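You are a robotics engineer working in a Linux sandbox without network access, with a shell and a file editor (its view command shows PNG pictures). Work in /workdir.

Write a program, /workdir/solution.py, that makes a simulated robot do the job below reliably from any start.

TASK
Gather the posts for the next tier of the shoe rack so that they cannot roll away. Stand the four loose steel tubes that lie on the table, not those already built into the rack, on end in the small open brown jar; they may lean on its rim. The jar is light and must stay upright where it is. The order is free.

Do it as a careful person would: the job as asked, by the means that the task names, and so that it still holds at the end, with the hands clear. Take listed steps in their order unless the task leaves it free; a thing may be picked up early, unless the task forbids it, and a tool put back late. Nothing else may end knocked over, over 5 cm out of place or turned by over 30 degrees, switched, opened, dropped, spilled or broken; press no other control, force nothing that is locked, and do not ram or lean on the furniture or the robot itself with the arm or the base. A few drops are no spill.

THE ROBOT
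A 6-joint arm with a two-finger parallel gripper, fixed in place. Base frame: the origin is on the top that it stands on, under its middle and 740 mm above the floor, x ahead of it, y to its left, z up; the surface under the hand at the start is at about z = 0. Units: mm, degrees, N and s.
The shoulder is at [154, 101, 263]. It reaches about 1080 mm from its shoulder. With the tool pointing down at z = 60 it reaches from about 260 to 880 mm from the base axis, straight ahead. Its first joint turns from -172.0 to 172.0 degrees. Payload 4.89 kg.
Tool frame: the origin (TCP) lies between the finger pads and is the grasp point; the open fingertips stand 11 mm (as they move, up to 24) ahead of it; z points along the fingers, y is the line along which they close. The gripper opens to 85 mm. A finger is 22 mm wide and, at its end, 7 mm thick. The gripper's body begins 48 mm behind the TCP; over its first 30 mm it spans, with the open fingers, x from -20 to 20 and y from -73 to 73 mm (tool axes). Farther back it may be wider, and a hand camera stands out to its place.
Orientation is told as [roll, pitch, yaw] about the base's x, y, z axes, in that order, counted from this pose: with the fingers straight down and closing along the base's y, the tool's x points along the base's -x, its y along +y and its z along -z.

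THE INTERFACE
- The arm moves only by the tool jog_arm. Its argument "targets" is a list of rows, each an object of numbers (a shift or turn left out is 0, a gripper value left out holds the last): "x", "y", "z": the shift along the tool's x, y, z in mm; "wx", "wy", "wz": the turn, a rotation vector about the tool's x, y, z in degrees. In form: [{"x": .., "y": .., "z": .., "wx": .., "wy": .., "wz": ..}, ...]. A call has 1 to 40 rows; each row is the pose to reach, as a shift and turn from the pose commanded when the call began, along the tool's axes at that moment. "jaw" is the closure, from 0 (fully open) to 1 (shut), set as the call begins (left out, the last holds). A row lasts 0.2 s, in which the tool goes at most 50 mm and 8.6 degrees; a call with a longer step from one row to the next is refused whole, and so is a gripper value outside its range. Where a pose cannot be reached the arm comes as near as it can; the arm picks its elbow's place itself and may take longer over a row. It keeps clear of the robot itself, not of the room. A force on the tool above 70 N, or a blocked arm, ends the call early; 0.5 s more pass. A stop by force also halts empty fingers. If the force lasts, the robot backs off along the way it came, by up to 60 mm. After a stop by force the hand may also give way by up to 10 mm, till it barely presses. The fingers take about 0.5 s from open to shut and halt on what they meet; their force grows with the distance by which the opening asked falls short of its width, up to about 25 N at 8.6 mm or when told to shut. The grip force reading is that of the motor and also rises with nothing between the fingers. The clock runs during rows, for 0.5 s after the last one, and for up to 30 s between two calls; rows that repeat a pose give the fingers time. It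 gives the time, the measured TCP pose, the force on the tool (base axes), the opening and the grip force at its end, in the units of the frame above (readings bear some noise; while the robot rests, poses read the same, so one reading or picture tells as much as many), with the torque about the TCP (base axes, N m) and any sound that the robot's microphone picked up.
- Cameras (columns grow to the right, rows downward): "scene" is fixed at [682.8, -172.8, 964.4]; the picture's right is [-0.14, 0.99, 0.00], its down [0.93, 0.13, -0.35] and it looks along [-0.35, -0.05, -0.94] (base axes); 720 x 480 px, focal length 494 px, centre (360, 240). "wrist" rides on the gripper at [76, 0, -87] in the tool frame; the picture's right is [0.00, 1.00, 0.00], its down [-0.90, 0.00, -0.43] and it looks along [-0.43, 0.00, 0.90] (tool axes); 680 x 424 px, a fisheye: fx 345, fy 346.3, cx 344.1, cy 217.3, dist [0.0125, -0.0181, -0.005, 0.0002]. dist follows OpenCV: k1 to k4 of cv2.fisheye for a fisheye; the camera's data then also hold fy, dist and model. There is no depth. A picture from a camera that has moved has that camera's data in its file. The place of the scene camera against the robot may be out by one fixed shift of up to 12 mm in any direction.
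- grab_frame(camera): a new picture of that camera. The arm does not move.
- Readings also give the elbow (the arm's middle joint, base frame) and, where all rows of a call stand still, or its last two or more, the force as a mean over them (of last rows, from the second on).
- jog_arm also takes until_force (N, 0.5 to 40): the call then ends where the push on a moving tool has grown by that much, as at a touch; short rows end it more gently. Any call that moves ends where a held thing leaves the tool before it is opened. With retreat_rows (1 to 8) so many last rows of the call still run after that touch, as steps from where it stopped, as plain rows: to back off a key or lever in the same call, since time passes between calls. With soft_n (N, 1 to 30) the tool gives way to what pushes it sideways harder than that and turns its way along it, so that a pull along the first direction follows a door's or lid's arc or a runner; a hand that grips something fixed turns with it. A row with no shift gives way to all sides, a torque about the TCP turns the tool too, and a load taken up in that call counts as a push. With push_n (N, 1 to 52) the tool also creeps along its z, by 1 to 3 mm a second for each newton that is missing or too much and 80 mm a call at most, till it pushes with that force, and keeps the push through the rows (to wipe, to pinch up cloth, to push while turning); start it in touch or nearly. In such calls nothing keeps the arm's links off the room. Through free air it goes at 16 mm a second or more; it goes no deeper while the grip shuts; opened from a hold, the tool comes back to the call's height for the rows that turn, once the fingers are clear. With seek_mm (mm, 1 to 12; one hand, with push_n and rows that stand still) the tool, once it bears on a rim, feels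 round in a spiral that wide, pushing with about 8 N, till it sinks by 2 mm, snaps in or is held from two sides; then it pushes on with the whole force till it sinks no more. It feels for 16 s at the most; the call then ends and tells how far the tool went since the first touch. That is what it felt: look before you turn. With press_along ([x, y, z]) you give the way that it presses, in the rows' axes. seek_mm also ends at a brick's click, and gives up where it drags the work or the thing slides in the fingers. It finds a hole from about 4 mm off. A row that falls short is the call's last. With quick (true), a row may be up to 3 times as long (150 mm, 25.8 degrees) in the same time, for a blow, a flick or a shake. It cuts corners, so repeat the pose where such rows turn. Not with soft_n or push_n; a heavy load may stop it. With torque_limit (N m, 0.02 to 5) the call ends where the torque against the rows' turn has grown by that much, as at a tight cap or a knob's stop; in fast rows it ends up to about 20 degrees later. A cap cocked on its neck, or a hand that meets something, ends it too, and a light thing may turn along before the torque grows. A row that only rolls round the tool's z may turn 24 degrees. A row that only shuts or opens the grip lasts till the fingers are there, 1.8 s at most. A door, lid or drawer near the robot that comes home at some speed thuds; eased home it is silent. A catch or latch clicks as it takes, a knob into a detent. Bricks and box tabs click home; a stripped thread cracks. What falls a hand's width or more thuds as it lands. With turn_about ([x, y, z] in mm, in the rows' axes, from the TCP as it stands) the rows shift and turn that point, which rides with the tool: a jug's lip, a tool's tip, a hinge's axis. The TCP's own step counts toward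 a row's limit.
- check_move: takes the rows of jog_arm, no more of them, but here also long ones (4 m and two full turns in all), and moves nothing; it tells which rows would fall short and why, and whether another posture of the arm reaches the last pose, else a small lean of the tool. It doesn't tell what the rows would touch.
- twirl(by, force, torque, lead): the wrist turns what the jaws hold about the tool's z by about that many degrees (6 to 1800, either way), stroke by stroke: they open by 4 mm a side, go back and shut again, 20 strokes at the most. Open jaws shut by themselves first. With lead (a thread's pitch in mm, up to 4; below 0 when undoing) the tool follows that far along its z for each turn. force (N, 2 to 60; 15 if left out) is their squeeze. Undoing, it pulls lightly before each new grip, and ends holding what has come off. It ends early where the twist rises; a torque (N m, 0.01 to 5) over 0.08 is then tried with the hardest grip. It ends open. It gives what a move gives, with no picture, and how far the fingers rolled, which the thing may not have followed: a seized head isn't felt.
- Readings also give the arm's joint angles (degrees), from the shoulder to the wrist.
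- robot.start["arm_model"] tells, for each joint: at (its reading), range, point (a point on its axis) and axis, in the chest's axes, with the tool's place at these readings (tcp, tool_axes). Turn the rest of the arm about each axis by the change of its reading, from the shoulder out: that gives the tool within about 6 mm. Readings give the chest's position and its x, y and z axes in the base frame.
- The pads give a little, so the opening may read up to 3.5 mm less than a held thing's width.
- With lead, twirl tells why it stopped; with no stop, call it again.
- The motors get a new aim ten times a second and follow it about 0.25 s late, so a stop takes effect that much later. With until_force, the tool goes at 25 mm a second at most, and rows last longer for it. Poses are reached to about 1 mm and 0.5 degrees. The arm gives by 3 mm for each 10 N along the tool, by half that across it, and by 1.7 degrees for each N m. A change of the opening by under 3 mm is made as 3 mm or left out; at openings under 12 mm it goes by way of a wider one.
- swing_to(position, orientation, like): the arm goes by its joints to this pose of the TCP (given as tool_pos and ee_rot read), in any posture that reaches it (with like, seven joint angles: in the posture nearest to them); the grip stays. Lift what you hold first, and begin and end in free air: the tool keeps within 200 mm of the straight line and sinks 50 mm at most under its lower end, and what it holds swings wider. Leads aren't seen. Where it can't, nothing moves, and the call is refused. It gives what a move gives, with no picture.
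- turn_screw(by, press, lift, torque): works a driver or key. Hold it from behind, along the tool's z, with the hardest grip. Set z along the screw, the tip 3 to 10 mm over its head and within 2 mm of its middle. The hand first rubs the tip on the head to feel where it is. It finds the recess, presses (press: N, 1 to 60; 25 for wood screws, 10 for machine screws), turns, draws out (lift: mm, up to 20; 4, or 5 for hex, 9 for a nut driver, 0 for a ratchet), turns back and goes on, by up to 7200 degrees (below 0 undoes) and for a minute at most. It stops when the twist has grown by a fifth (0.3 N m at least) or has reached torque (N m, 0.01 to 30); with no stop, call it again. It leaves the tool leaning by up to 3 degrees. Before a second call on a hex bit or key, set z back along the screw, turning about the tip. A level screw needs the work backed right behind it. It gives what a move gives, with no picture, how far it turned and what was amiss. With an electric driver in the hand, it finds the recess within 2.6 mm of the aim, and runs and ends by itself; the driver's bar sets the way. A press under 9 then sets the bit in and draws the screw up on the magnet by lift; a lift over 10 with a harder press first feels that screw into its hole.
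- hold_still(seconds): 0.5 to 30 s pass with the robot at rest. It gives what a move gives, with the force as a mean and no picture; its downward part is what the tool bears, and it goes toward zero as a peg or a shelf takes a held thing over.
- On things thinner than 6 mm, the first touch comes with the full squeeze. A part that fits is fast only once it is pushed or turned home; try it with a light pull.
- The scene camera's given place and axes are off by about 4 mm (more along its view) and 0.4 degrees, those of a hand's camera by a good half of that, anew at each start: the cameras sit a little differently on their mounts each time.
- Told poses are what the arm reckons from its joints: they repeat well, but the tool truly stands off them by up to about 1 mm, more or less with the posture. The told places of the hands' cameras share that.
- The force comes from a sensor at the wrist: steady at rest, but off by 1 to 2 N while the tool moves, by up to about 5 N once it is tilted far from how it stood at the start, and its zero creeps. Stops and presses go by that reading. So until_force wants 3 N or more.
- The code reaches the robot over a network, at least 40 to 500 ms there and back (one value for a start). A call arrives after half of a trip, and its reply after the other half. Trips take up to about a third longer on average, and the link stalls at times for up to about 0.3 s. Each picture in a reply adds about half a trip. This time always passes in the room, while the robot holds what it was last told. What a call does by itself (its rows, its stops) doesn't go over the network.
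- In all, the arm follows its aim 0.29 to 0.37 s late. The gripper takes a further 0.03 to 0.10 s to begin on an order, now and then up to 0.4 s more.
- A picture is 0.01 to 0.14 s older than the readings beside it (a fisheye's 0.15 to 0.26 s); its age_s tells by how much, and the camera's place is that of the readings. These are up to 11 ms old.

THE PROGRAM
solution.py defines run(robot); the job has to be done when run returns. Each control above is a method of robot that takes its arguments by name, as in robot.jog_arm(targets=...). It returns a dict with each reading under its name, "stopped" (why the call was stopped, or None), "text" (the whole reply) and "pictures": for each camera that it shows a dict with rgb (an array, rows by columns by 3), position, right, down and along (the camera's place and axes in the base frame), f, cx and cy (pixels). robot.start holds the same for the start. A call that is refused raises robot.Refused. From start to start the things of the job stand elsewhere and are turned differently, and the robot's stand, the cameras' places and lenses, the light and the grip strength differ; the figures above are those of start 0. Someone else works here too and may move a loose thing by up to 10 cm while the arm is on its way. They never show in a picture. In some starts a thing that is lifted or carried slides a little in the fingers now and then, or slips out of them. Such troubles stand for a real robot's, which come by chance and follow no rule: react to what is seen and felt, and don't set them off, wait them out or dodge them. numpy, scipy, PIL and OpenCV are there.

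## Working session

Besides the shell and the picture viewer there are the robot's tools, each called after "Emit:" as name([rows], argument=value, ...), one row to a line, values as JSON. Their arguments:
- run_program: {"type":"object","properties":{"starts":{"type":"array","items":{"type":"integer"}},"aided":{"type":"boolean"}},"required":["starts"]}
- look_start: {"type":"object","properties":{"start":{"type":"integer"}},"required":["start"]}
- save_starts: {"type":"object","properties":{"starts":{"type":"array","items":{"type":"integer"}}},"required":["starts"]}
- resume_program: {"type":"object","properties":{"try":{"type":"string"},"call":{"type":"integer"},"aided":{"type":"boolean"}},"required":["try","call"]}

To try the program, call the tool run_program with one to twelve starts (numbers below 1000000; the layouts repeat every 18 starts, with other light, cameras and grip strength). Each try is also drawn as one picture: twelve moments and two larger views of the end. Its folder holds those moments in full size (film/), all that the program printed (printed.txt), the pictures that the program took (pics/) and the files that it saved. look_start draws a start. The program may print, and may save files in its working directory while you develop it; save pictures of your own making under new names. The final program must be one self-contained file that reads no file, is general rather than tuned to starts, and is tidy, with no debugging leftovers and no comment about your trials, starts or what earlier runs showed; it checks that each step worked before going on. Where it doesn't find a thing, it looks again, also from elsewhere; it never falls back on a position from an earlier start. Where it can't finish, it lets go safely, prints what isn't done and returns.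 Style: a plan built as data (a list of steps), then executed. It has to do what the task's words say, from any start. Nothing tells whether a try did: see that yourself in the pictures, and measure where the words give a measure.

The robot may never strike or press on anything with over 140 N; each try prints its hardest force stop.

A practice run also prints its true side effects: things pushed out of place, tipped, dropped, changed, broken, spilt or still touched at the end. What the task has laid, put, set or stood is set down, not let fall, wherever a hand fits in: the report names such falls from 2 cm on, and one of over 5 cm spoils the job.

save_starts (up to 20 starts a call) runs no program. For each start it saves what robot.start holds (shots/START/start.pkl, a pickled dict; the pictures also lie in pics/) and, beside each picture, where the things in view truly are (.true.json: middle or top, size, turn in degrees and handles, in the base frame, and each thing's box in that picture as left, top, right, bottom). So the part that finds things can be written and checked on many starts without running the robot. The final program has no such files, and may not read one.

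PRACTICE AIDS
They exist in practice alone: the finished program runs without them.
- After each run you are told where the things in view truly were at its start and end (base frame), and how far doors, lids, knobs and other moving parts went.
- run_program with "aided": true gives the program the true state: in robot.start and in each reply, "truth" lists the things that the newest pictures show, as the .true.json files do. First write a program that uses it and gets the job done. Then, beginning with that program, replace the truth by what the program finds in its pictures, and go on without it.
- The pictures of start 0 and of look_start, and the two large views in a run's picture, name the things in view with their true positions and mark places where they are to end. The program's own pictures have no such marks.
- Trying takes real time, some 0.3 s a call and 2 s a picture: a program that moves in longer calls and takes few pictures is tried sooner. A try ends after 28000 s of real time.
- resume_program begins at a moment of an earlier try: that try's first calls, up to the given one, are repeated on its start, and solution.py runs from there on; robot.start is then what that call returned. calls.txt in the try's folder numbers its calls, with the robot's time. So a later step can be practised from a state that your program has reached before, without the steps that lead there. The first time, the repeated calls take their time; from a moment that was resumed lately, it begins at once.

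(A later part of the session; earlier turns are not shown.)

View /workdir/pics/a.png

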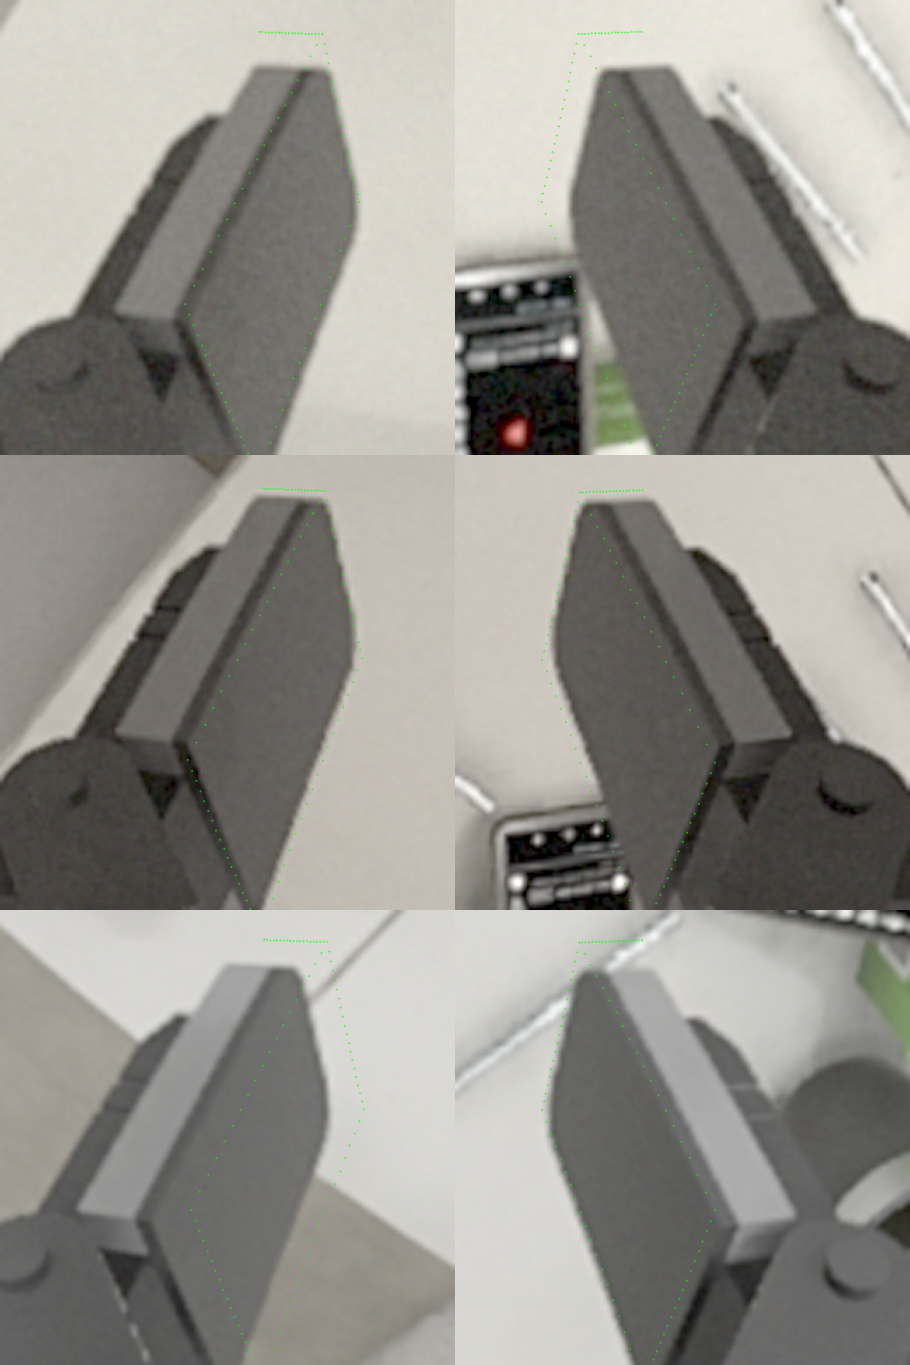

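```bash
cd /workdir/dev; ls -la . ../runs | head -80; cat p1.py
```

```text
.:
total 60
drwxr-xr-x 2 agent agent  4096 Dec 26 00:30 .
drwxr-xr-x 7 agent agent  4096 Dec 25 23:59 ..
-rw-r--r-- 1 agent agent  3881 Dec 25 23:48 base.py
-rw-r--r-- 1 agent agent  2117 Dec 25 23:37 e1.py
-rw-r--r-- 1 agent agent   548 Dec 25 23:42 e2.py
-rw-r--r-- 1 agent agent  3058 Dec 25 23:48 e3.py
-rw-r--r-- 1 agent agent  2220 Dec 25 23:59 e4.py
-rw-r--r-- 1 agent agent 13375 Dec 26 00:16 p1.py
-rw-r--r-- 1 agent agent  1130 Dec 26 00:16 t1.py
-rw-r--r-- 1 agent agent   965 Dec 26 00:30 t2.py
-rw-r--r-- 1 agent agent  1337 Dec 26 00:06 t_col.py
-rw-r--r-- 1 agent agent   831 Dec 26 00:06 t_prof.py

../runs:
total 52
drwxr-xr-x 13 agent agent 4096 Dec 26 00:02 .
drwxr-xr-x  7 agent agent 4096 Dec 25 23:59 ..
drwxr-xr-x  4 agent agent 4096 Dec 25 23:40 002_start0
drwxr-xr-x  4 agent agent 4096 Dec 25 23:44 003_start1
drwxr-xr-x  4 agent agent 4096 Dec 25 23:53 004_start10
drwxr-xr-x  4 agent agent 4096 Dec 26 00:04 005_start0
drwxr-xr-x  4 agent agent 4096 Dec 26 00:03 005_start10
drwxr-xr-x  4 agent agent 4096 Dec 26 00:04 005_start12
drwxr-xr-x  4 agent agent 4096 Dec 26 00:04 005_start13
drwxr-xr-x  4 agent agent 4096 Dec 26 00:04 005_start15
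drwxr-xr-x  4 agent agent 4096 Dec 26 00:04 005_start2
drwxr-xr-x  4 agent agent 4096 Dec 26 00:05 005_start4
drwxr-xr-x  4 agent agent 4096 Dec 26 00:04 005_start7
"""Stand the four loose steel tubes on end in the small brown jar.

A tube is pinched near one end by a leaning hand, turned upright, measured in the fingers against
the jar, lowered along the freest line to the jar's floor and leant against the rim beside the others.
Lengths are in mm and angles in degrees; a pose is a pair (TCP position, tool axes as columns).
"""
from collections import namedtuple
from functools import cached_property

import cv2
import numpy as np
from scipy import ndimage
from scipy.spatial.transform import Rotation

X, Y, Z = np.eye(3)
FINGERS_DOWN = np.diag([-1.0, 1.0, -1.0])

TUBES, TUBE_LENGTH, TUBE_RADIUS = 4, 158.0, 5.0
JAR_PROFILE = [(28.0, 0.0), (30.0, 4.0), (30.0, 47.0), (25.0, 64.0), (22.7, 80.0)]  # radius, height
JAR_FLOOR, JAR_NECK, JAR_RIM = 4.0, 62.0, 80.0  # heights
FLOOR_RADIUS, NECK_RADIUS = 25.0, 19.0  # inside

FULL_OPENING, PICK_OPENING, RELEASE_OPENING = 85.0, 28.0, 16.0
PAD_HALF_WIDTH, OPEN_TIP, SHUT_TIP = 11.0, 11.0, 24.0
TALLEST = 280.0  # whatever hides the table is reckoned with up to this height

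Lying = namedtuple("Lying", "centre direction score")
Standing = namedtuple("Standing", "foot top")  # from the middle of the jar's base


class Setback(Exception):
    """A step did not have the effect that it should have."""


# ---------------------------------------------------------------- geometry

def norm(v):
    return np.linalg.norm(v, axis=-1)


def unit(v):
    return v / (norm(v)[..., None] + 1e-12)


def dot(a, b):
    return np.sum(a * b, axis=-1)


def level(v):
    return v * np.array([1.0, 1.0, 0.0])


def heading(degrees):
    angle = np.radians(degrees)
    return np.stack([np.cos(angle), np.sin(angle), np.zeros_like(angle)], axis=-1)


def turn(axis, degrees):
    """Rotation matrices about one axis."""
    angle = np.radians(np.asarray(degrees, float))[..., None, None]
    cross = np.cross(np.eye(3), axis)
    return np.eye(3) + np.sin(angle) * cross + (1 - np.cos(angle)) * (cross @ cross)


def apply(axes, vector):
    return (axes @ np.asarray(vector)[..., None])[..., 0]


def disc(radius, step):
    """Level points on a grid within a circle about the origin."""
    ticks = np.arange(-(radius // step), radius // step + 1) * step
    points = np.stack(np.meshgrid(ticks, ticks, [0.0]), axis=-1).reshape(-1, 3)
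    return points[norm(points) <= radius]


def segment_distance(points, start, end):
    along = end - start
    share = np.clip(dot(points - start, along) / dot(along, along), 0, 1)
    return norm(points - start - share[..., None] * along)


# ---------------------------------------------------------------- seeing

class Picture:
    """A picture with its camera, its tones measured against those of the pale table."""

    def __init__(self, data):
        self.data = data
        self.position = np.array(data["position"], float)
        self.axes = np.array([data["right"], data["down"], data["along"]], float)
        colour = cv2.GaussianBlur(np.asarray(data["rgb"], np.float32), (0, 0), 0.6)
        grey = colour.mean(axis=2)
        self.colour = colour / np.median(colour[grey >= np.percentile(grey, 55)], axis=0)
        self.light = self.colour.mean(axis=2)
        r, g, b = cv2.split(cv2.GaussianBlur(self.colour, (0, 0), 0.8))
        self.red = (r - g - 0.8 * np.abs(g - b)) / ((r + g + b) / 3 + 0.15)

    def project(self, points):
        data = self.data
        x, y, z = np.moveaxis((points - self.position) @ self.axes.T, -1, 0)
        if data.get("model") == "fisheye":
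            off_axis = np.hypot(x, y) + 1e-9
            angle = np.minimum(np.arctan2(off_axis, z), 1.3)
            scale = angle * np.polyval([*data["dist"][::-1], 1.0], angle * angle) / off_axis
        else:
            scale = 1 / np.maximum(z, 1e-3)
        return np.stack([data["cx"] + data["f"] * x * scale,
                         data["cy"] + data.get("fy", data["f"]) * y * scale], axis=-1)

    def sample(self, image, points, outside=0.0):
        """The image's values where these points in the room show."""
        return pixels(image, self.project(points), outside)

    def table_grid(self, height, step, reach):
        """A square of points at this height about the place that the camera looks at."""
        along = self.axes[2]
        middle = level(self.position + along * self.position[2] / max(-along[2], 0.8)) + height * Z
        ticks = np.arange(-reach, reach + 1, step)
        return middle + ticks[None, :, None] * X + ticks[:, None, None] * Y

    @cached_property
    def bare(self):
        """1 where the picture shows the bare table; lines as thin as a tube are passed over."""
        colour = cv2.medianBlur(np.clip(self.colour * 150, 0, 255).astype(np.uint8), 21) / np.float32(150)
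        light = colour.mean(axis=2)
        steps = cv2.morphologyEx(np.log(light + 0.05), cv2.MORPH_GRADIENT, np.ones((5, 5)))
        labels, _ = ndimage.label((light > 0.45) & (np.ptp(colour, axis=2) < 0.12 * light) & (steps < 0.13))
        sizes = np.bincount(labels.ravel(), minlength=2)
        return (labels == 1 + np.argmax(sizes[1:])).astype(np.float32)


def pixels(image, places, outside=0.0):
    """Interpolated values of an image at (column, row) places of any shape."""
    flat = places.reshape(-1, 2).astype(np.float32)
    padded = np.pad(flat, ((0, -len(flat) % 1024), (0, 0))).reshape(-1, 1024, 2)
    values = cv2.remap(image, padded, None, cv2.INTER_LINEAR, borderValue=outside)
    return values.ravel()[:len(flat)].reshape(places.shape[:-1])


def camera_error(pictures, pose):
    """How far the wrist camera truly sits from its told place (tool axes), judged by the open fingertips.

    The last picture is taken at the pose; the others lend the pads a pale background."""
    light = np.log(np.max([picture.light for picture in pictures], axis=0) + 0.1)
    inner, half = FULL_OPENING / 2, PAD_HALF_WIDTH
    edges = [([half, inner + 1, OPEN_TIP], [half, inner + 5, OPEN_TIP], [0.6, 0, 0.4]),
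             ([half - 3, inner, OPEN_TIP], [3 - half, inner, OPEN_TIP], [0, -0.7, 0]),
             ([-half, inner, OPEN_TIP - 4], [-half, inner, OPEN_TIP - 24], [0, -0.7, 0])]
    sides = [np.array([1, side, 1]) for side in (1, -1)]
    points = np.concatenate([np.linspace(a, b, 8) * side for a, b, _ in edges for side in sides])
    outward = np.concatenate([np.tile(out, (8, 1)) * side for _, _, out in edges for side in sides])
    position, axes = pose
    error = np.zeros(3)
    for step in (0.8, 0.15):
        ticks = np.arange(-9, 10) * step
        errors = error + np.stack(np.meshgrid(ticks, ticks, ticks), axis=-1).reshape(-1, 1, 3)
        outer, pad = (pictures[-1].sample(light, position + (points + sign * outward - errors) @ axes.T)
                      for sign in (1, -1))
        contrast = (outer - pad).mean(axis=1)
        error = errors[np.argmax(contrast), 0]
    return error if contrast.max() > 0.4 else np.zeros(3)


def jar_outline(picture, base):
    """Points on the jar that form its outline in this picture, and the outline's normals there."""
    points = np.concatenate([base + radius * heading(np.arange(0, 360, 6.0)) + height * Z
                             for radius, height in JAR_PROFILE])
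    places = picture.project(points)
    ring = cv2.convexHull(places.astype(np.float32), returnPoints=False)[:, 0]
    ring = np.append(ring, ring[0])
    run = np.append(0, np.cumsum(norm(np.diff(places[ring], axis=0))))
    even = np.linspace(0, run[-1], 72, endpoint=False)
    outline = np.stack([np.interp(even, run, points[ring, i]) for i in range(3)], axis=-1)
    places = picture.project(outline)
    normals = unit(np.roll(places, -1, axis=0) - np.roll(places, 1, axis=0))[:, ::-1] * [1, -1]
    return outline, normals * np.sign(dot(normals, places - places.mean(axis=0)).sum())


def fit_jar(pictures, base, radius):
    """The middle of the upright jar's base near a guess, and the share of its outline that shows."""
    for reach, step, depth in ((radius, 2.0, 2.0), (3.0, 0.3, 1.2)):
        shifts = disc(reach, step)
        contrasts = []
        for picture in pictures:
            outline, normals = jar_outline(picture, base)
            places = picture.project(outline + shifts[:, None])
            tone = picture.light - 2 * np.clip(picture.red, 0, 0.2)
            contrasts.append(pixels(tone, places + depth * normals, np.nan)
                             - pixels(tone, places - depth * normals, np.nan))
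        contrasts = np.nan_to_num(np.concatenate(contrasts, axis=1))
        best = np.argmax(np.minimum(contrasts, 0.6).mean(axis=1))
        base = base + shifts[best]
    return base, np.mean(contrasts[best] > 0.12)


def find_jar(picture):
    """The middle of the jar's base, or None if the picture shows no upright brown jar."""
    grid = picture.table_grid(45.0, 3.0, 750)
    brown = (picture.red > 0.06) & (picture.red < 0.3) & (picture.light < 0.55)
    share = ndimage.uniform_filter(picture.sample(brown.astype(np.float32), grid), 19)
    peaks = np.argwhere((share > 0.25) & (share == ndimage.maximum_filter(share, 25)))
    found = []
    for row, column in sorted(peaks, key=lambda peak: -share[tuple(peak)])[:6]:
        base, shown = fit_jar([picture], level(grid[row, column]), 24.0)
        outline, _ = jar_outline(picture, base)
        body = picture.sample(picture.red, 0.85 * outline + 0.15 * outline.mean(axis=0))
        if shown > 0.62 and 0.045 < np.median(body) < 0.25:
            found.append((shown, base))
    return max(found, key=lambda entry: entry[0])[1] if found else None


def glint(image, step):
    """0 to 1: how far each pixel lies on a level bright line between two darker ones, a tube's width apart."""
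    smooth = cv2.GaussianBlur(image, (0, 0), sigmaX=3.5 / step, sigmaY=1.0 / step)
    near, far = round(4 / step), round(6 / step)
    flanks = [np.minimum(np.roll(smooth, side * near, axis=0), np.roll(smooth, side * far, axis=0))
              for side in (1, -1)]
    return np.nan_to_num(smooth - np.maximum(*flanks))


def fit_lying(picture, centre, direction):
    """The lying tube near a guess, or None if the picture shows none of the right length there."""
    step = 0.5
    along, across = np.arange(-125, 125.1, step), np.arange(-24, 24.1, step)
    inside = np.abs(along) < TUBE_LENGTH / 2 - 12
    centre = level(centre)
    for width in (12.0, 4.0, 2.0):
        side = np.cross(Z, direction)
        points = centre + 1.6 * TUBE_RADIUS * Z + along[:, None] * direction + across[:, None, None] * side
        patch = picture.sample(picture.light, points, np.nan)
        ridge = glint(patch, step)
        offsets, slopes = np.meshgrid(np.arange(-width, width + 0.1, step), np.linspace(-1, 1, 17) * width / 130)
        rows = (offsets.reshape(-1, 1) + slopes.reshape(-1, 1) * along[inside] - across[0]) / step
        lines = ridge[np.rint(rows).astype(int), np.flatnonzero(inside)]
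        best = np.argmax(np.sqrt(np.maximum(lines, 0)).mean(axis=1))
        centre = centre + offsets.ravel()[best] * side
        direction = unit(direction + slopes.ravel()[best] * side)
    crest = ridge[np.abs(across) <= 2].max(axis=0)
    strength = np.median(crest[inside])
    lit = ndimage.binary_closing(crest > 0.4 * strength, np.ones(round(14 / step)))
    runs, _ = ndimage.label(lit)
    run = along[runs == runs[len(along) // 2]]
    if strength < 0.05 or not lit[len(along) // 2] or abs(np.ptp(run) - TUBE_LENGTH) > 12:
        return None
    beside = patch[np.abs(np.abs(across) - 18) < 3][:, inside]
    table = np.mean((beside > 0.45) & (beside < 1.4))
    return Lying(centre + run.mean() * direction + TUBE_RADIUS * Z, direction, table)


def find_lying(picture):
    """The tubes that lie at table height in this picture."""
    step = 2.0
    grid = picture.table_grid(1.6 * TUBE_RADIUS, step, int(np.clip(0.7 * picture.position[2] + 100, 300, 600)))
    flat = picture.sample(picture.light, grid, np.nan)
    size, middle = flat.shape[::-1], (flat.shape[0] - 1) / 2
    length, beyond = round(TUBE_LENGTH / step), round(16 / step)
    kernel = np.r_[np.full(beyond, -0.3 / beyond), np.full(length, 1 / length), np.full(beyond, -0.3 / beyond)]
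    guesses = []
    for angle in range(0, 180, 3):
        spin = cv2.getRotationMatrix2D((middle, middle), angle, 1.0)
        turned = cv2.warpAffine(flat, spin, size, borderValue=np.nan)
        score = cv2.filter2D(np.clip(glint(turned, step) / 0.08, 0, 1), -1, kernel[None])
        for row, column in np.argwhere((score > 0.55) & (score == cv2.dilate(score, np.ones((7, 41))))):
            offset = turn(Z, angle) @ [column - middle, row - middle, 0] * step
            guesses.append((score[row, column], grid.mean(axis=(0, 1)) + offset, heading(float(angle))))
    tried, tubes = [], []
    for score, centre, direction in sorted(guesses, key=lambda guess: -guess[0]):
        guess = Lying(centre, direction, score)
        if len(tried) < 30 and not any(same_tube(guess, other) for other in tried + tubes):
            tried.append(guess)
            tube = fit_lying(picture, centre, direction)
            if tube and not any(same_tube(tube, other) for other in tubes):
                tubes.append(tube)
    return tubes


def same_tube(a, b, across=8.0):
    gap = level(a.centre - b.centre)
    return abs(a.direction @ b.direction) > 0.98 and norm(gap) < 25 and norm(np.cross(gap, a.direction)) < across
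```

```bash
cd /workdir/dev; cat base.py; cat e3.py; cat e4.py; cat t1.py
```

```text
import numpy as np, cv2, pickle
from scipy.spatial.transform import Rotation as Rot

DOWN = np.diag([-1., 1., -1.])
UP = np.array([0., 0., 1.])
def unit(v): return v / np.linalg.norm(v, axis=-1, keepdims=True)
def rot(axis, deg): return Rot.from_rotvec(np.asarray(axis, float) * np.radians(deg)).as_matrix()
X, Y, Z = np.eye(3)
AX=np.array([60.,0,263]); L1,L2,D4,D5,D6=425.,392.,134.,100.,242.
def fk(q):
    R1=rot(Z,q[0]); e=AX+R1@rot(Y,q[1])@Z*L1; w1=e+R1@rot(Y,q[1]+q[2])@Z*L2
    R4=R1@rot(Y,q[1]+q[2]-q[3]); w=w1+R1@Y*D4+R4@X*D5
    R=R4@rot(X,90-q[4])@DOWN@rot(Z,q[5])
    return w+R[:,2]*D6,R
def ik(p,R):
    w=p-R[:,2]*D6-AX; r=np.hypot(*w[:2])
    if r<D4+1: return None
    q1=np.degrees(np.arctan2(w[1],w[0])-np.arcsin(D4/r)); R1=rot(Z,q1)
    z=R1.T@R[:,2]; q5=np.degrees(np.arccos(z[1])); phi=np.degrees(np.arctan2(-z[0],-z[2]))
    M=(R1@rot(Y,phi)@rot(X,90-q5)@DOWN).T@R; q6=np.degrees(np.arctan2(M[1,0],M[0,0]))
    v=R1.T@w-rot(Y,phi)@X*D5; c=(v[0]**2+v[2]**2-L1**2-L2**2)/(2*L1*L2)
    if abs(c)>1: return None
    q3=np.arccos(c); q2=np.degrees(np.arctan2(v[0],v[2])-np.arctan2(L2*np.sin(q3),L1+L2*c)); q3=np.degrees(q3)
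    return np.array([q1,q2,q3,q2+q3-phi,q5,q6])

class Arm:
    def __init__(s, robot): s.robot=robot; s.take(robot.start)
    def take(s,r):
        s.last=r; s.p=np.array(r['tool_pos'],float); s.R=Rot.from_euler('xyz',r['ee_rot'],degrees=True).as_matrix()@DOWN
        s.q=np.delete(np.array(r['joint angles']),2); return r
    def rows(s,poses):
        out=[]
        for p,R in poses:
            d=s.R.T@(p-s.p); w=Rot.from_matrix(s.R.T@R).as_rotvec(degrees=True)
            out.append(dict(zip(('x','y','z','wx','wy','wz'),map(float,np.r_[d,w]))))
        return out
    def follow(s,poses,**k):
        for i in range(0,len(poses),20):
            r=s.take(s.robot.jog_arm(targets=s.rows(poses[i:i+20]),**k))
            if r['stopped']: print('STOP',r['stopped'][:70]); break
        return r
    def line(s,p,R=None,step=30,**k):
        R=s.R if R is None else R
        w=Rot.from_matrix(s.R.T@R).as_rotvec(); n=int(max(np.linalg.norm(p-s.p)/step,np.degrees(np.linalg.norm(w))/7))+1
        return s.follow([(s.p+(p-s.p)*t,s.R@Rot.from_rotvec(w*t).as_matrix()) for t in np.arange(1,n+1)/n],**k)
    def joint(s,p,R,**k):
        a=ik(s.p,s.R); b=ik(p,R)
        for n in range(1,200):
            P=[fk(a+(b-a)*t) for t in np.arange(n+1)/n]
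            if all(np.linalg.norm(u[0]-v[0])<42 and Rot.from_matrix(u[1].T@v[1]).magnitude()<np.radians(7.5) for u,v in zip(P,P[1:])): break
        return s.follow(P[1:],**k)
    def jaw(s,mm,n=4): return s.take(s.robot.jog_arm(targets=[{}]*n,jaw=float(1-mm/85)))
    def show(s,tag):
        r=s.last; print(tag,r['time'],r['tool_pos'],r['ee_rot'],'F',r['contact_force'],'T',r['wrist_torque'],'open',r['opening'],r['gripper_force'])
def truth(robot,cam='scene'):
    r=robot.grab_frame(camera=cam); return r, [t for t in r.get('truth',[]) if 'loose' in t['name'] or 'jar' in t['name']]
def tubedir(t):
    y=np.radians(t['yaw']); return np.array([-np.sin(y),np.cos(y),0])
def frame(u,n,alpha):
    "u: along the tube to its foot, n: perpendicular approach direction"
    a=np.radians(alpha); z=n*np.cos(a)+u*np.sin(a); x=u*np.cos(a)-n*np.sin(a)
    return np.c_[x,np.cross(z,x),z]
def project(c,P):
    d=np.asarray(P,float)-c['position']; x,y,z=d@np.asarray(c['right']),d@np.asarray(c['down']),d@np.asarray(c['along'])
    if 'dist' in c:
        r=np.hypot(x,y)+1e-9; t=np.arctan2(r,z); k=c['dist']; s=t*(1+k[0]*t**2+k[1]*t**4+k[2]*t**6+k[3]*t**8)/r
        return np.stack([c['cx']+c['f']*x*s,c['cy']+c['fy']*y*s],-1)
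    return np.stack([c['cx']+c['f']*x/z,c['cy']+c['f']*y/z],-1)
def loadpic(path):
    import json
    c={k:(np.array(v) if isinstance(v,list) else v) for k,v in json.load(open(path+'.json')).items()}; c['rgb']=cv2.imread(path+'.png')[:,:,::-1].copy(); return c
def brief(T): return [(t['name'][:5],t['centre'],t.get('tilt'),t.get('yaw'),t.get('foot_top_z')) for t in T]
def look(A,eye,target,xdir):
    a=unit(target-eye); xc=unit(xdir-a*(xdir@a)); R=np.c_[xc,np.cross(a,xc),a]@rot(Y,25.5)
    return eye-R@np.array([76,0,-86]),R
def run(robot):
    A=Arm(robot); T=robot.start['truth']
    J=np.array([t for t in T if 'jar' in t['name']][0]['centre'][:2]+[0.])
    tubes=[t for t in T if 'loose' in t['name']]
    n=rot(Z,-80)@unit(np.r_[J[:2]-[60,0],0]); l=np.cross(Z,n)
    slots=[((4,0),(13,0)),((-1.5,11.5),(6,10.5)),((-1.5,-11.5),(6,-10.5)),((-13,0),(-2,0))]
    for k,t in enumerate(tubes):
        c=np.array(t['centre']); u=tubedir(t)
        if u@(c-J)<0:u=-u
        al=45; R=frame(u,-UP,al); corner=R@np.array([-11,0,24.])
        p=c-u*(79-15)-corner; p[2]=1.3-corner[2]
        A.joint(p+[0,0,200],R); A.jaw(30); A.line(p+[0,0,60]); r,TT=truth(robot,'wrist')
        t2=min([x for x in TT if 'loose' in x['name']],key=lambda x:np.linalg.norm(np.array(x['centre'])-c))
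        if np.linalg.norm(np.array(t2['centre'])-c)>2:
            print('MOVED tube',t,t2); c=np.array(t2['centre']); u2=tubedir(t2); u=u2*np.sign(u2@u); R=frame(u,-UP,al); corner=R@np.array([-11,0,24.]);p=c-u*(79-15)-corner; p[2]=1.3-corner[2]; A.line(p+[0,0,60],R)
        A.line(p+[0,0,15]);A.line(p,step=5); A.jaw(0,6); A.show('grip')
        foot=A.R.T@(c+u*79-A.p); ut=A.R.T@u; mid=A.R.T@(c-A.p)
        def held(tag,cam='wrist'):
            r,TT=truth(robot,cam); e=A.p+A.R@mid
            x=min([x for x in TT if 'loose' in x['name']],key=lambda x:np.linalg.norm(np.array(x['centre'])-e))
            print(tag,'held off (tool)',(A.R.T@(np.array(x['centre'])-e)).round(1),x['tilt'],round(np.degrees(np.arccos((A.R@ut)[2])),1),A.last['opening'], [j['centre'] for j in TT if 'jar' in j['name']]); return TT
        A.line(p+[0,0,200]); held('lift')
        def place(f,m,z=4):
            F=J+n*f[0]+l*f[1]+Z*4; M=J+n*m[0]+l*m[1]+Z*80; d=unit(F-M); R=frame(d,unit(n-d*(n@d)),al)
            F=F+d*(z-4)/d[2]; return F-R@foot,R
        f,m=(-12,0),(-4,0)
        p,R=place(f,m,170); A.joint(p-n*60,R); p,R=place(f,m,110); A.line(p-n*50,R); TT=held('over')
        for j in TT:
            if 'jar' in j['name']: J=np.array(j['centre'][:2]+[0.])
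        A.line(*place(f,m,90),step=10); held('mouth')
        A.line(*place(f,m,8),step=8); A.line(*place(*slots[k],8),step=3)
        A.line(*place(*slots[k],-3),step=1,until_force=3); print('foot z',(A.p+A.R@foot)[2]); held('down')
        A.jaw(17); A.line(A.p-A.R[:,2]*50+[0,0,20],step=8); r,TT=truth(robot,'wrist'); 
        print([( (np.array(x['centre'])-J)@n,(np.array(x['centre'])-J)@l,x['centre'][2],x['tilt']) for x in TT if np.linalg.norm((np.array(x['centre'])-J)[:2])<60])
        A.line(A.p+[0,0,60])
        A.joint(*look(A,J+Z*330+n*25,J+Z*40,-n)); A.jaw(85); r,TT=truth(robot,'wrist')
        print([(round((np.array(x['centre'])-J)@n,1),round((np.array(x['centre'])-J)@l,1),x['centre'][2],x['tilt']) for x in TT if np.linalg.norm((np.array(x['centre'])-J)[:2])<60])
np.set_printoptions(legacy='1.25')
def run(robot):
    A=Arm(robot); T=robot.start['truth']
    J=np.array([t for t in T if 'jar' in t['name']][0]['centre'][:2]+[0.])
    tubes=[t for t in T if 'loose' in t['name']]
    C=np.array([t['centre'] for t in tubes]); lone=np.argmax(np.linalg.norm(C-C.mean(0),axis=1))
    for k,(t,(al,s)) in enumerate(zip([t for i,t in enumerate(tubes) if i!=lone],[(45,18),(45,40),(30,40)])):
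        c=np.array(t['centre']); u=tubedir(t)
        if u@(C[lone]-c)<0:u=-u
        R=frame(u,-UP,al); corner=R@np.array([-11,0,24.])
        p=c-u*(79-s)-corner; p[2]=1.3-corner[2]
        A.joint(p+[0,0,250],R); A.jaw(30); A.line(p+[0,0,60]); r,TT=truth(robot,'wrist')
        t2=min([x for x in TT if 'loose' in x['name']],key=lambda x:np.linalg.norm(np.array(x['centre'])-c))
        if np.linalg.norm(np.array(t2['centre'])-c)>2:
            print('MOVED tube',t['centre'],t2['centre'],t2['yaw']); c=np.array(t2['centre']); u2=tubedir(t2); u=u2*np.sign(u2@u); R=frame(u,-UP,al); corner=R@np.array([-11,0,24.]);p=c-u*(79-s)-corner; p[2]=1.3-corner[2]; A.line(p+[0,0,60],R)
        A.line(p+[0,0,15]);A.line(p,step=5); A.jaw(0,6)
        ut=A.R.T@u; mid=A.R.T@(c-A.p); wt=A.R.T@UP; p0,R0=A.p,A.R; log=[]
        def held(tag,cam='wrist'):
            r,TT=truth(robot,cam); e=A.p+A.R@mid
            L=[x for x in TT if 'loose' in x['name']]
            if not L: log.append(tag+' none'); return False
            x=min(L,key=lambda x:np.linalg.norm(np.array(x['centre'])-e)); d=A.R.T@(np.array(x['centre'])-e)
            log.append(f"{tag}{r['pictures'] and ''} t{A.last['time']:.0f} ax{d@ut:.0f} up{d@wt:.0f} y{d[1]:.0f} o{A.last['opening']:.0f}"); return A.last['opening']>5
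        ok=True; d=rot(np.cross(UP,u),99)@u; Rv=rot(np.cross(UP,u),99)@R
        for tag,(pp,RR) in (('l30',(p+[0,0,30],R)),('l200',(p+[0,0,200],R)),('vert',(p+[0,0,230]+u*120,Rv)),('mv',(p+[0,0,300]+u*200,Rv)),('dn',(p+[0,0,260]+u*200,Rv)),('back',(p+[0,0,200],R))):
            A.line(pp,RR); ok=held(tag)
            if not ok: break
        print((al,s),'grip',A.last['gripper_force'],' | '.join(log))
        if ok: A.line(p+[0,0,25]); A.line(p,step=3,until_force=4)
        A.jaw(30); A.line(A.p+[0,0,200])
import sys,json,pickle,time; sys.path.insert(0,'/workdir/dev'); from p1 import *
np.set_printoptions(precision=1,suppress=True,legacy='1.25')
for s in map(int,sys.argv[1:]):
    d=pickle.load(open(f'/workdir/shots/{s}/start.pkl','rb'))
    T=sum([json.load(open(f'/workdir/shots/{s}/pics/000_{c}.true.json'))['things'] for c in ('scene','wrist')],[])
    J=np.array([t for t in T if 'jar' in t['name']][0]['centre']); C=np.array([t['centre'] for t in T if 'loose' in t['name']])
    R=Rotation.from_euler('xyz',d['ee_rot'],degrees=True).as_matrix()@FINGERS_DOWN
    line=f'{s}'
    for c in ('scene','wrist'):
        t0=time.time(); p=Picture(d['pictures'][c])
        if c=='wrist':
            e=camera_error([p],(np.array(d['tool_pos']),R)); p.position+=R@e; line+=f' cam{e}'
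        j=find_jar(p); L=find_lying(p)
        er=[(round(norm(C-t.centre).min()),round(t.score,1)) if norm(C-t.centre).min()<25 else ('FALSE',t.centre.round(),round(t.score,1)) for t in L]
        line+=f" | {c[0]} jar {None if j is None else (j-J)[:2]} {[x if x[0]=='FALSE' or x[1]<.9 else x[0] for x in er]} {time.time()-t0:.1f}s"
    print(line)
```

```bash
cd /workdir; ls pics runs/003_start1/pics runs/004_start10/pics shots/0 shots/0/pics; cat shots/0/pics/000_scene.true.json | head -c 5000; nproc; free -g
```

```text
pics:
a.png
jars.png
m_scene0.png
m_scene1.png
m_scene2.png
m_wrist0.png
m_wrist1.png
m_wrist2.png

runs/003_start1/pics:
000_scene.json
000_scene.png
000_wrist.json
000_wrist.png
006_scene.json
006_scene.png
008_scene.json
008_scene.png
012_scene.json
012_scene.png

runs/004_start10/pics:
000_scene.json
000_scene.png
000_wrist.json
000_wrist.png
005_wrist.json
005_wrist.png
011_wrist.json
011_wrist.png
015_wrist.json
015_wrist.png
017_wrist.json
017_wrist.png
022_wrist.json
022_wrist.png
026_wrist.json
026_wrist.png
031_wrist.json
031_wrist.png
036_wrist.json
036_wrist.png
042_wrist.json
042_wrist.png
046_wrist.json
046_wrist.png
048_wrist.json
048_wrist.png
053_wrist.json
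053_wrist.png
057_wrist.json
057_wrist.png
062_wrist.json
062_wrist.png
067_wrist.json
067_wrist.png
073_wrist.json
073_wrist.png
077_wrist.json
077_wrist.png
079_wrist.json
079_wrist.png
084_wrist.json
084_wrist.png
088_wrist.json
088_wrist.png
093_wrist.json
093_wrist.png
097_wrist.json
097_wrist.png
103_wrist.json
103_wrist.png
107_wrist.json
107_wrist.png
109_wrist.json
109_wrist.png
114_wrist.json
114_wrist.png
117_wrist.json
117_wrist.png
122_wrist.json
122_wrist.png

shots/0:
pics
start.pkl

shots/0/pics:
000_scene.json
000_scene.png
000_scene.true.json
000_wrist.json
000_wrist.png
000_wrist.true.json
{"time_s": 0.0, "things": [{"name": "loose steel tube", "centre": [537.0, -15.0, 5.0], "size": [10.0, 10.0, 158.0], "yaw": -45.0, "tilt": 90, "foot_top_z": [0.0, 10.0], "box": [424, 329, 481, 401]}, {"name": "brown jar", "centre": [395.0, -442.0, 40.0], "size": [60.0, 60.0, 80.0], "yaw": 168.0, "tilt": 0, "foot_top_z": [0.0, 80.0], "box": [229, 239, 263, 277]}, {"name": "loose steel tube", "centre": [579.0, -57.0, 5.0], "size": [10.0, 10.0, 158.0], "yaw": -45.0, "tilt": 90, "foot_top_z": [0.0, 10.0], "box": [399, 348, 457, 421]}, {"name": "loose steel tube", "centre": [622.0, -99.0, 5.0], "size": [10.0, 10.0, 158.0], "yaw": -45.0, "tilt": 90, "foot_top_z": [0.0, 10.0], "box": [375, 367, 431, 442]}, {"name": "loose steel tube", "centre": [551.0, -297.0, 5.0], "size": [10.0, 10.0, 158.0], "yaw": -45.0, "tilt": 90, "foot_top_z": [0.0, 10.0], "box": [279, 315, 330, 385]}, {"name": "phone", "centre": [684.0, -193.0, 50.0], "size": [78.0, 165.0, 10.0], "yaw": -84.0, "tilt": 34, "foot_top_z": [0.0, 100.0], "box": [320, 390, 370, 480]}, {"name": "flat side panel", "centre": [421.0, 24.0, 0.0], "corners": [[538.0, 59.0, 0.0], [460.0, 139.0, 0.0], [305.0, -10.0, 0.0], [383.0,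 -91.0, 0.0]], "top_z": 0.0, "own_corners": [[305.0, -10.0, 0.0], [383.0, -91.0, 0.0], [538.0, 59.0, 0.0], [460.0, 139.0, 0.0]], "lies_open": 1.0, "box": [420, 251, 533, 338]}, {"name": "flask cup", "centre": [794.0, -429.0, 232.0], "size": [73.0, 71.0, 66.0], "yaw": -25.0, "tilt": 0, "foot_top_z": [199.0, 265.0], "box": [124, 460, 190, 480]}, {"name": "flat side panel", "centre": [470.0, 62.0, 1.0], "corners": [[514.0, 175.0, 0.0], [353.0, 32.0, 1.0], [427.0, -51.0, 1.0], [588.0, 91.0, 0.0]], "top_z": 1.0, "own_corners": [[353.0, 32.0, 1.0], [427.0, -51.0, 1.0], [588.0, 91.0, 0.0], [514.0, 175.0, 0.0]], "lies_open": 1.0, "box": [437, 276, 552, 400]}, {"name": "mate cup", "centre": [725.0, -360.0, 49.0], "size": [88.0, 88.0, 97.0], "yaw": -45.0, "tilt": 0, "foot_top_z": [0.0, 97.0], "box": [213, 413, 273, 473]}, {"name": "carton lid", "centre": [793.0, -180.0, 55.0], "moves": "turns", "axis": [-0.1, 1.0, 0.0], "pivot": [884.0, -171.0, 55.0], "now": -0.0, "shut_open": [0.0, 170.0], "box": [286, 440, 405, 480]}]}2
               total        used        free      shared  buff/cache   available
Mem:               3           0           3           0           0           3
Swap:              0           0           0
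```

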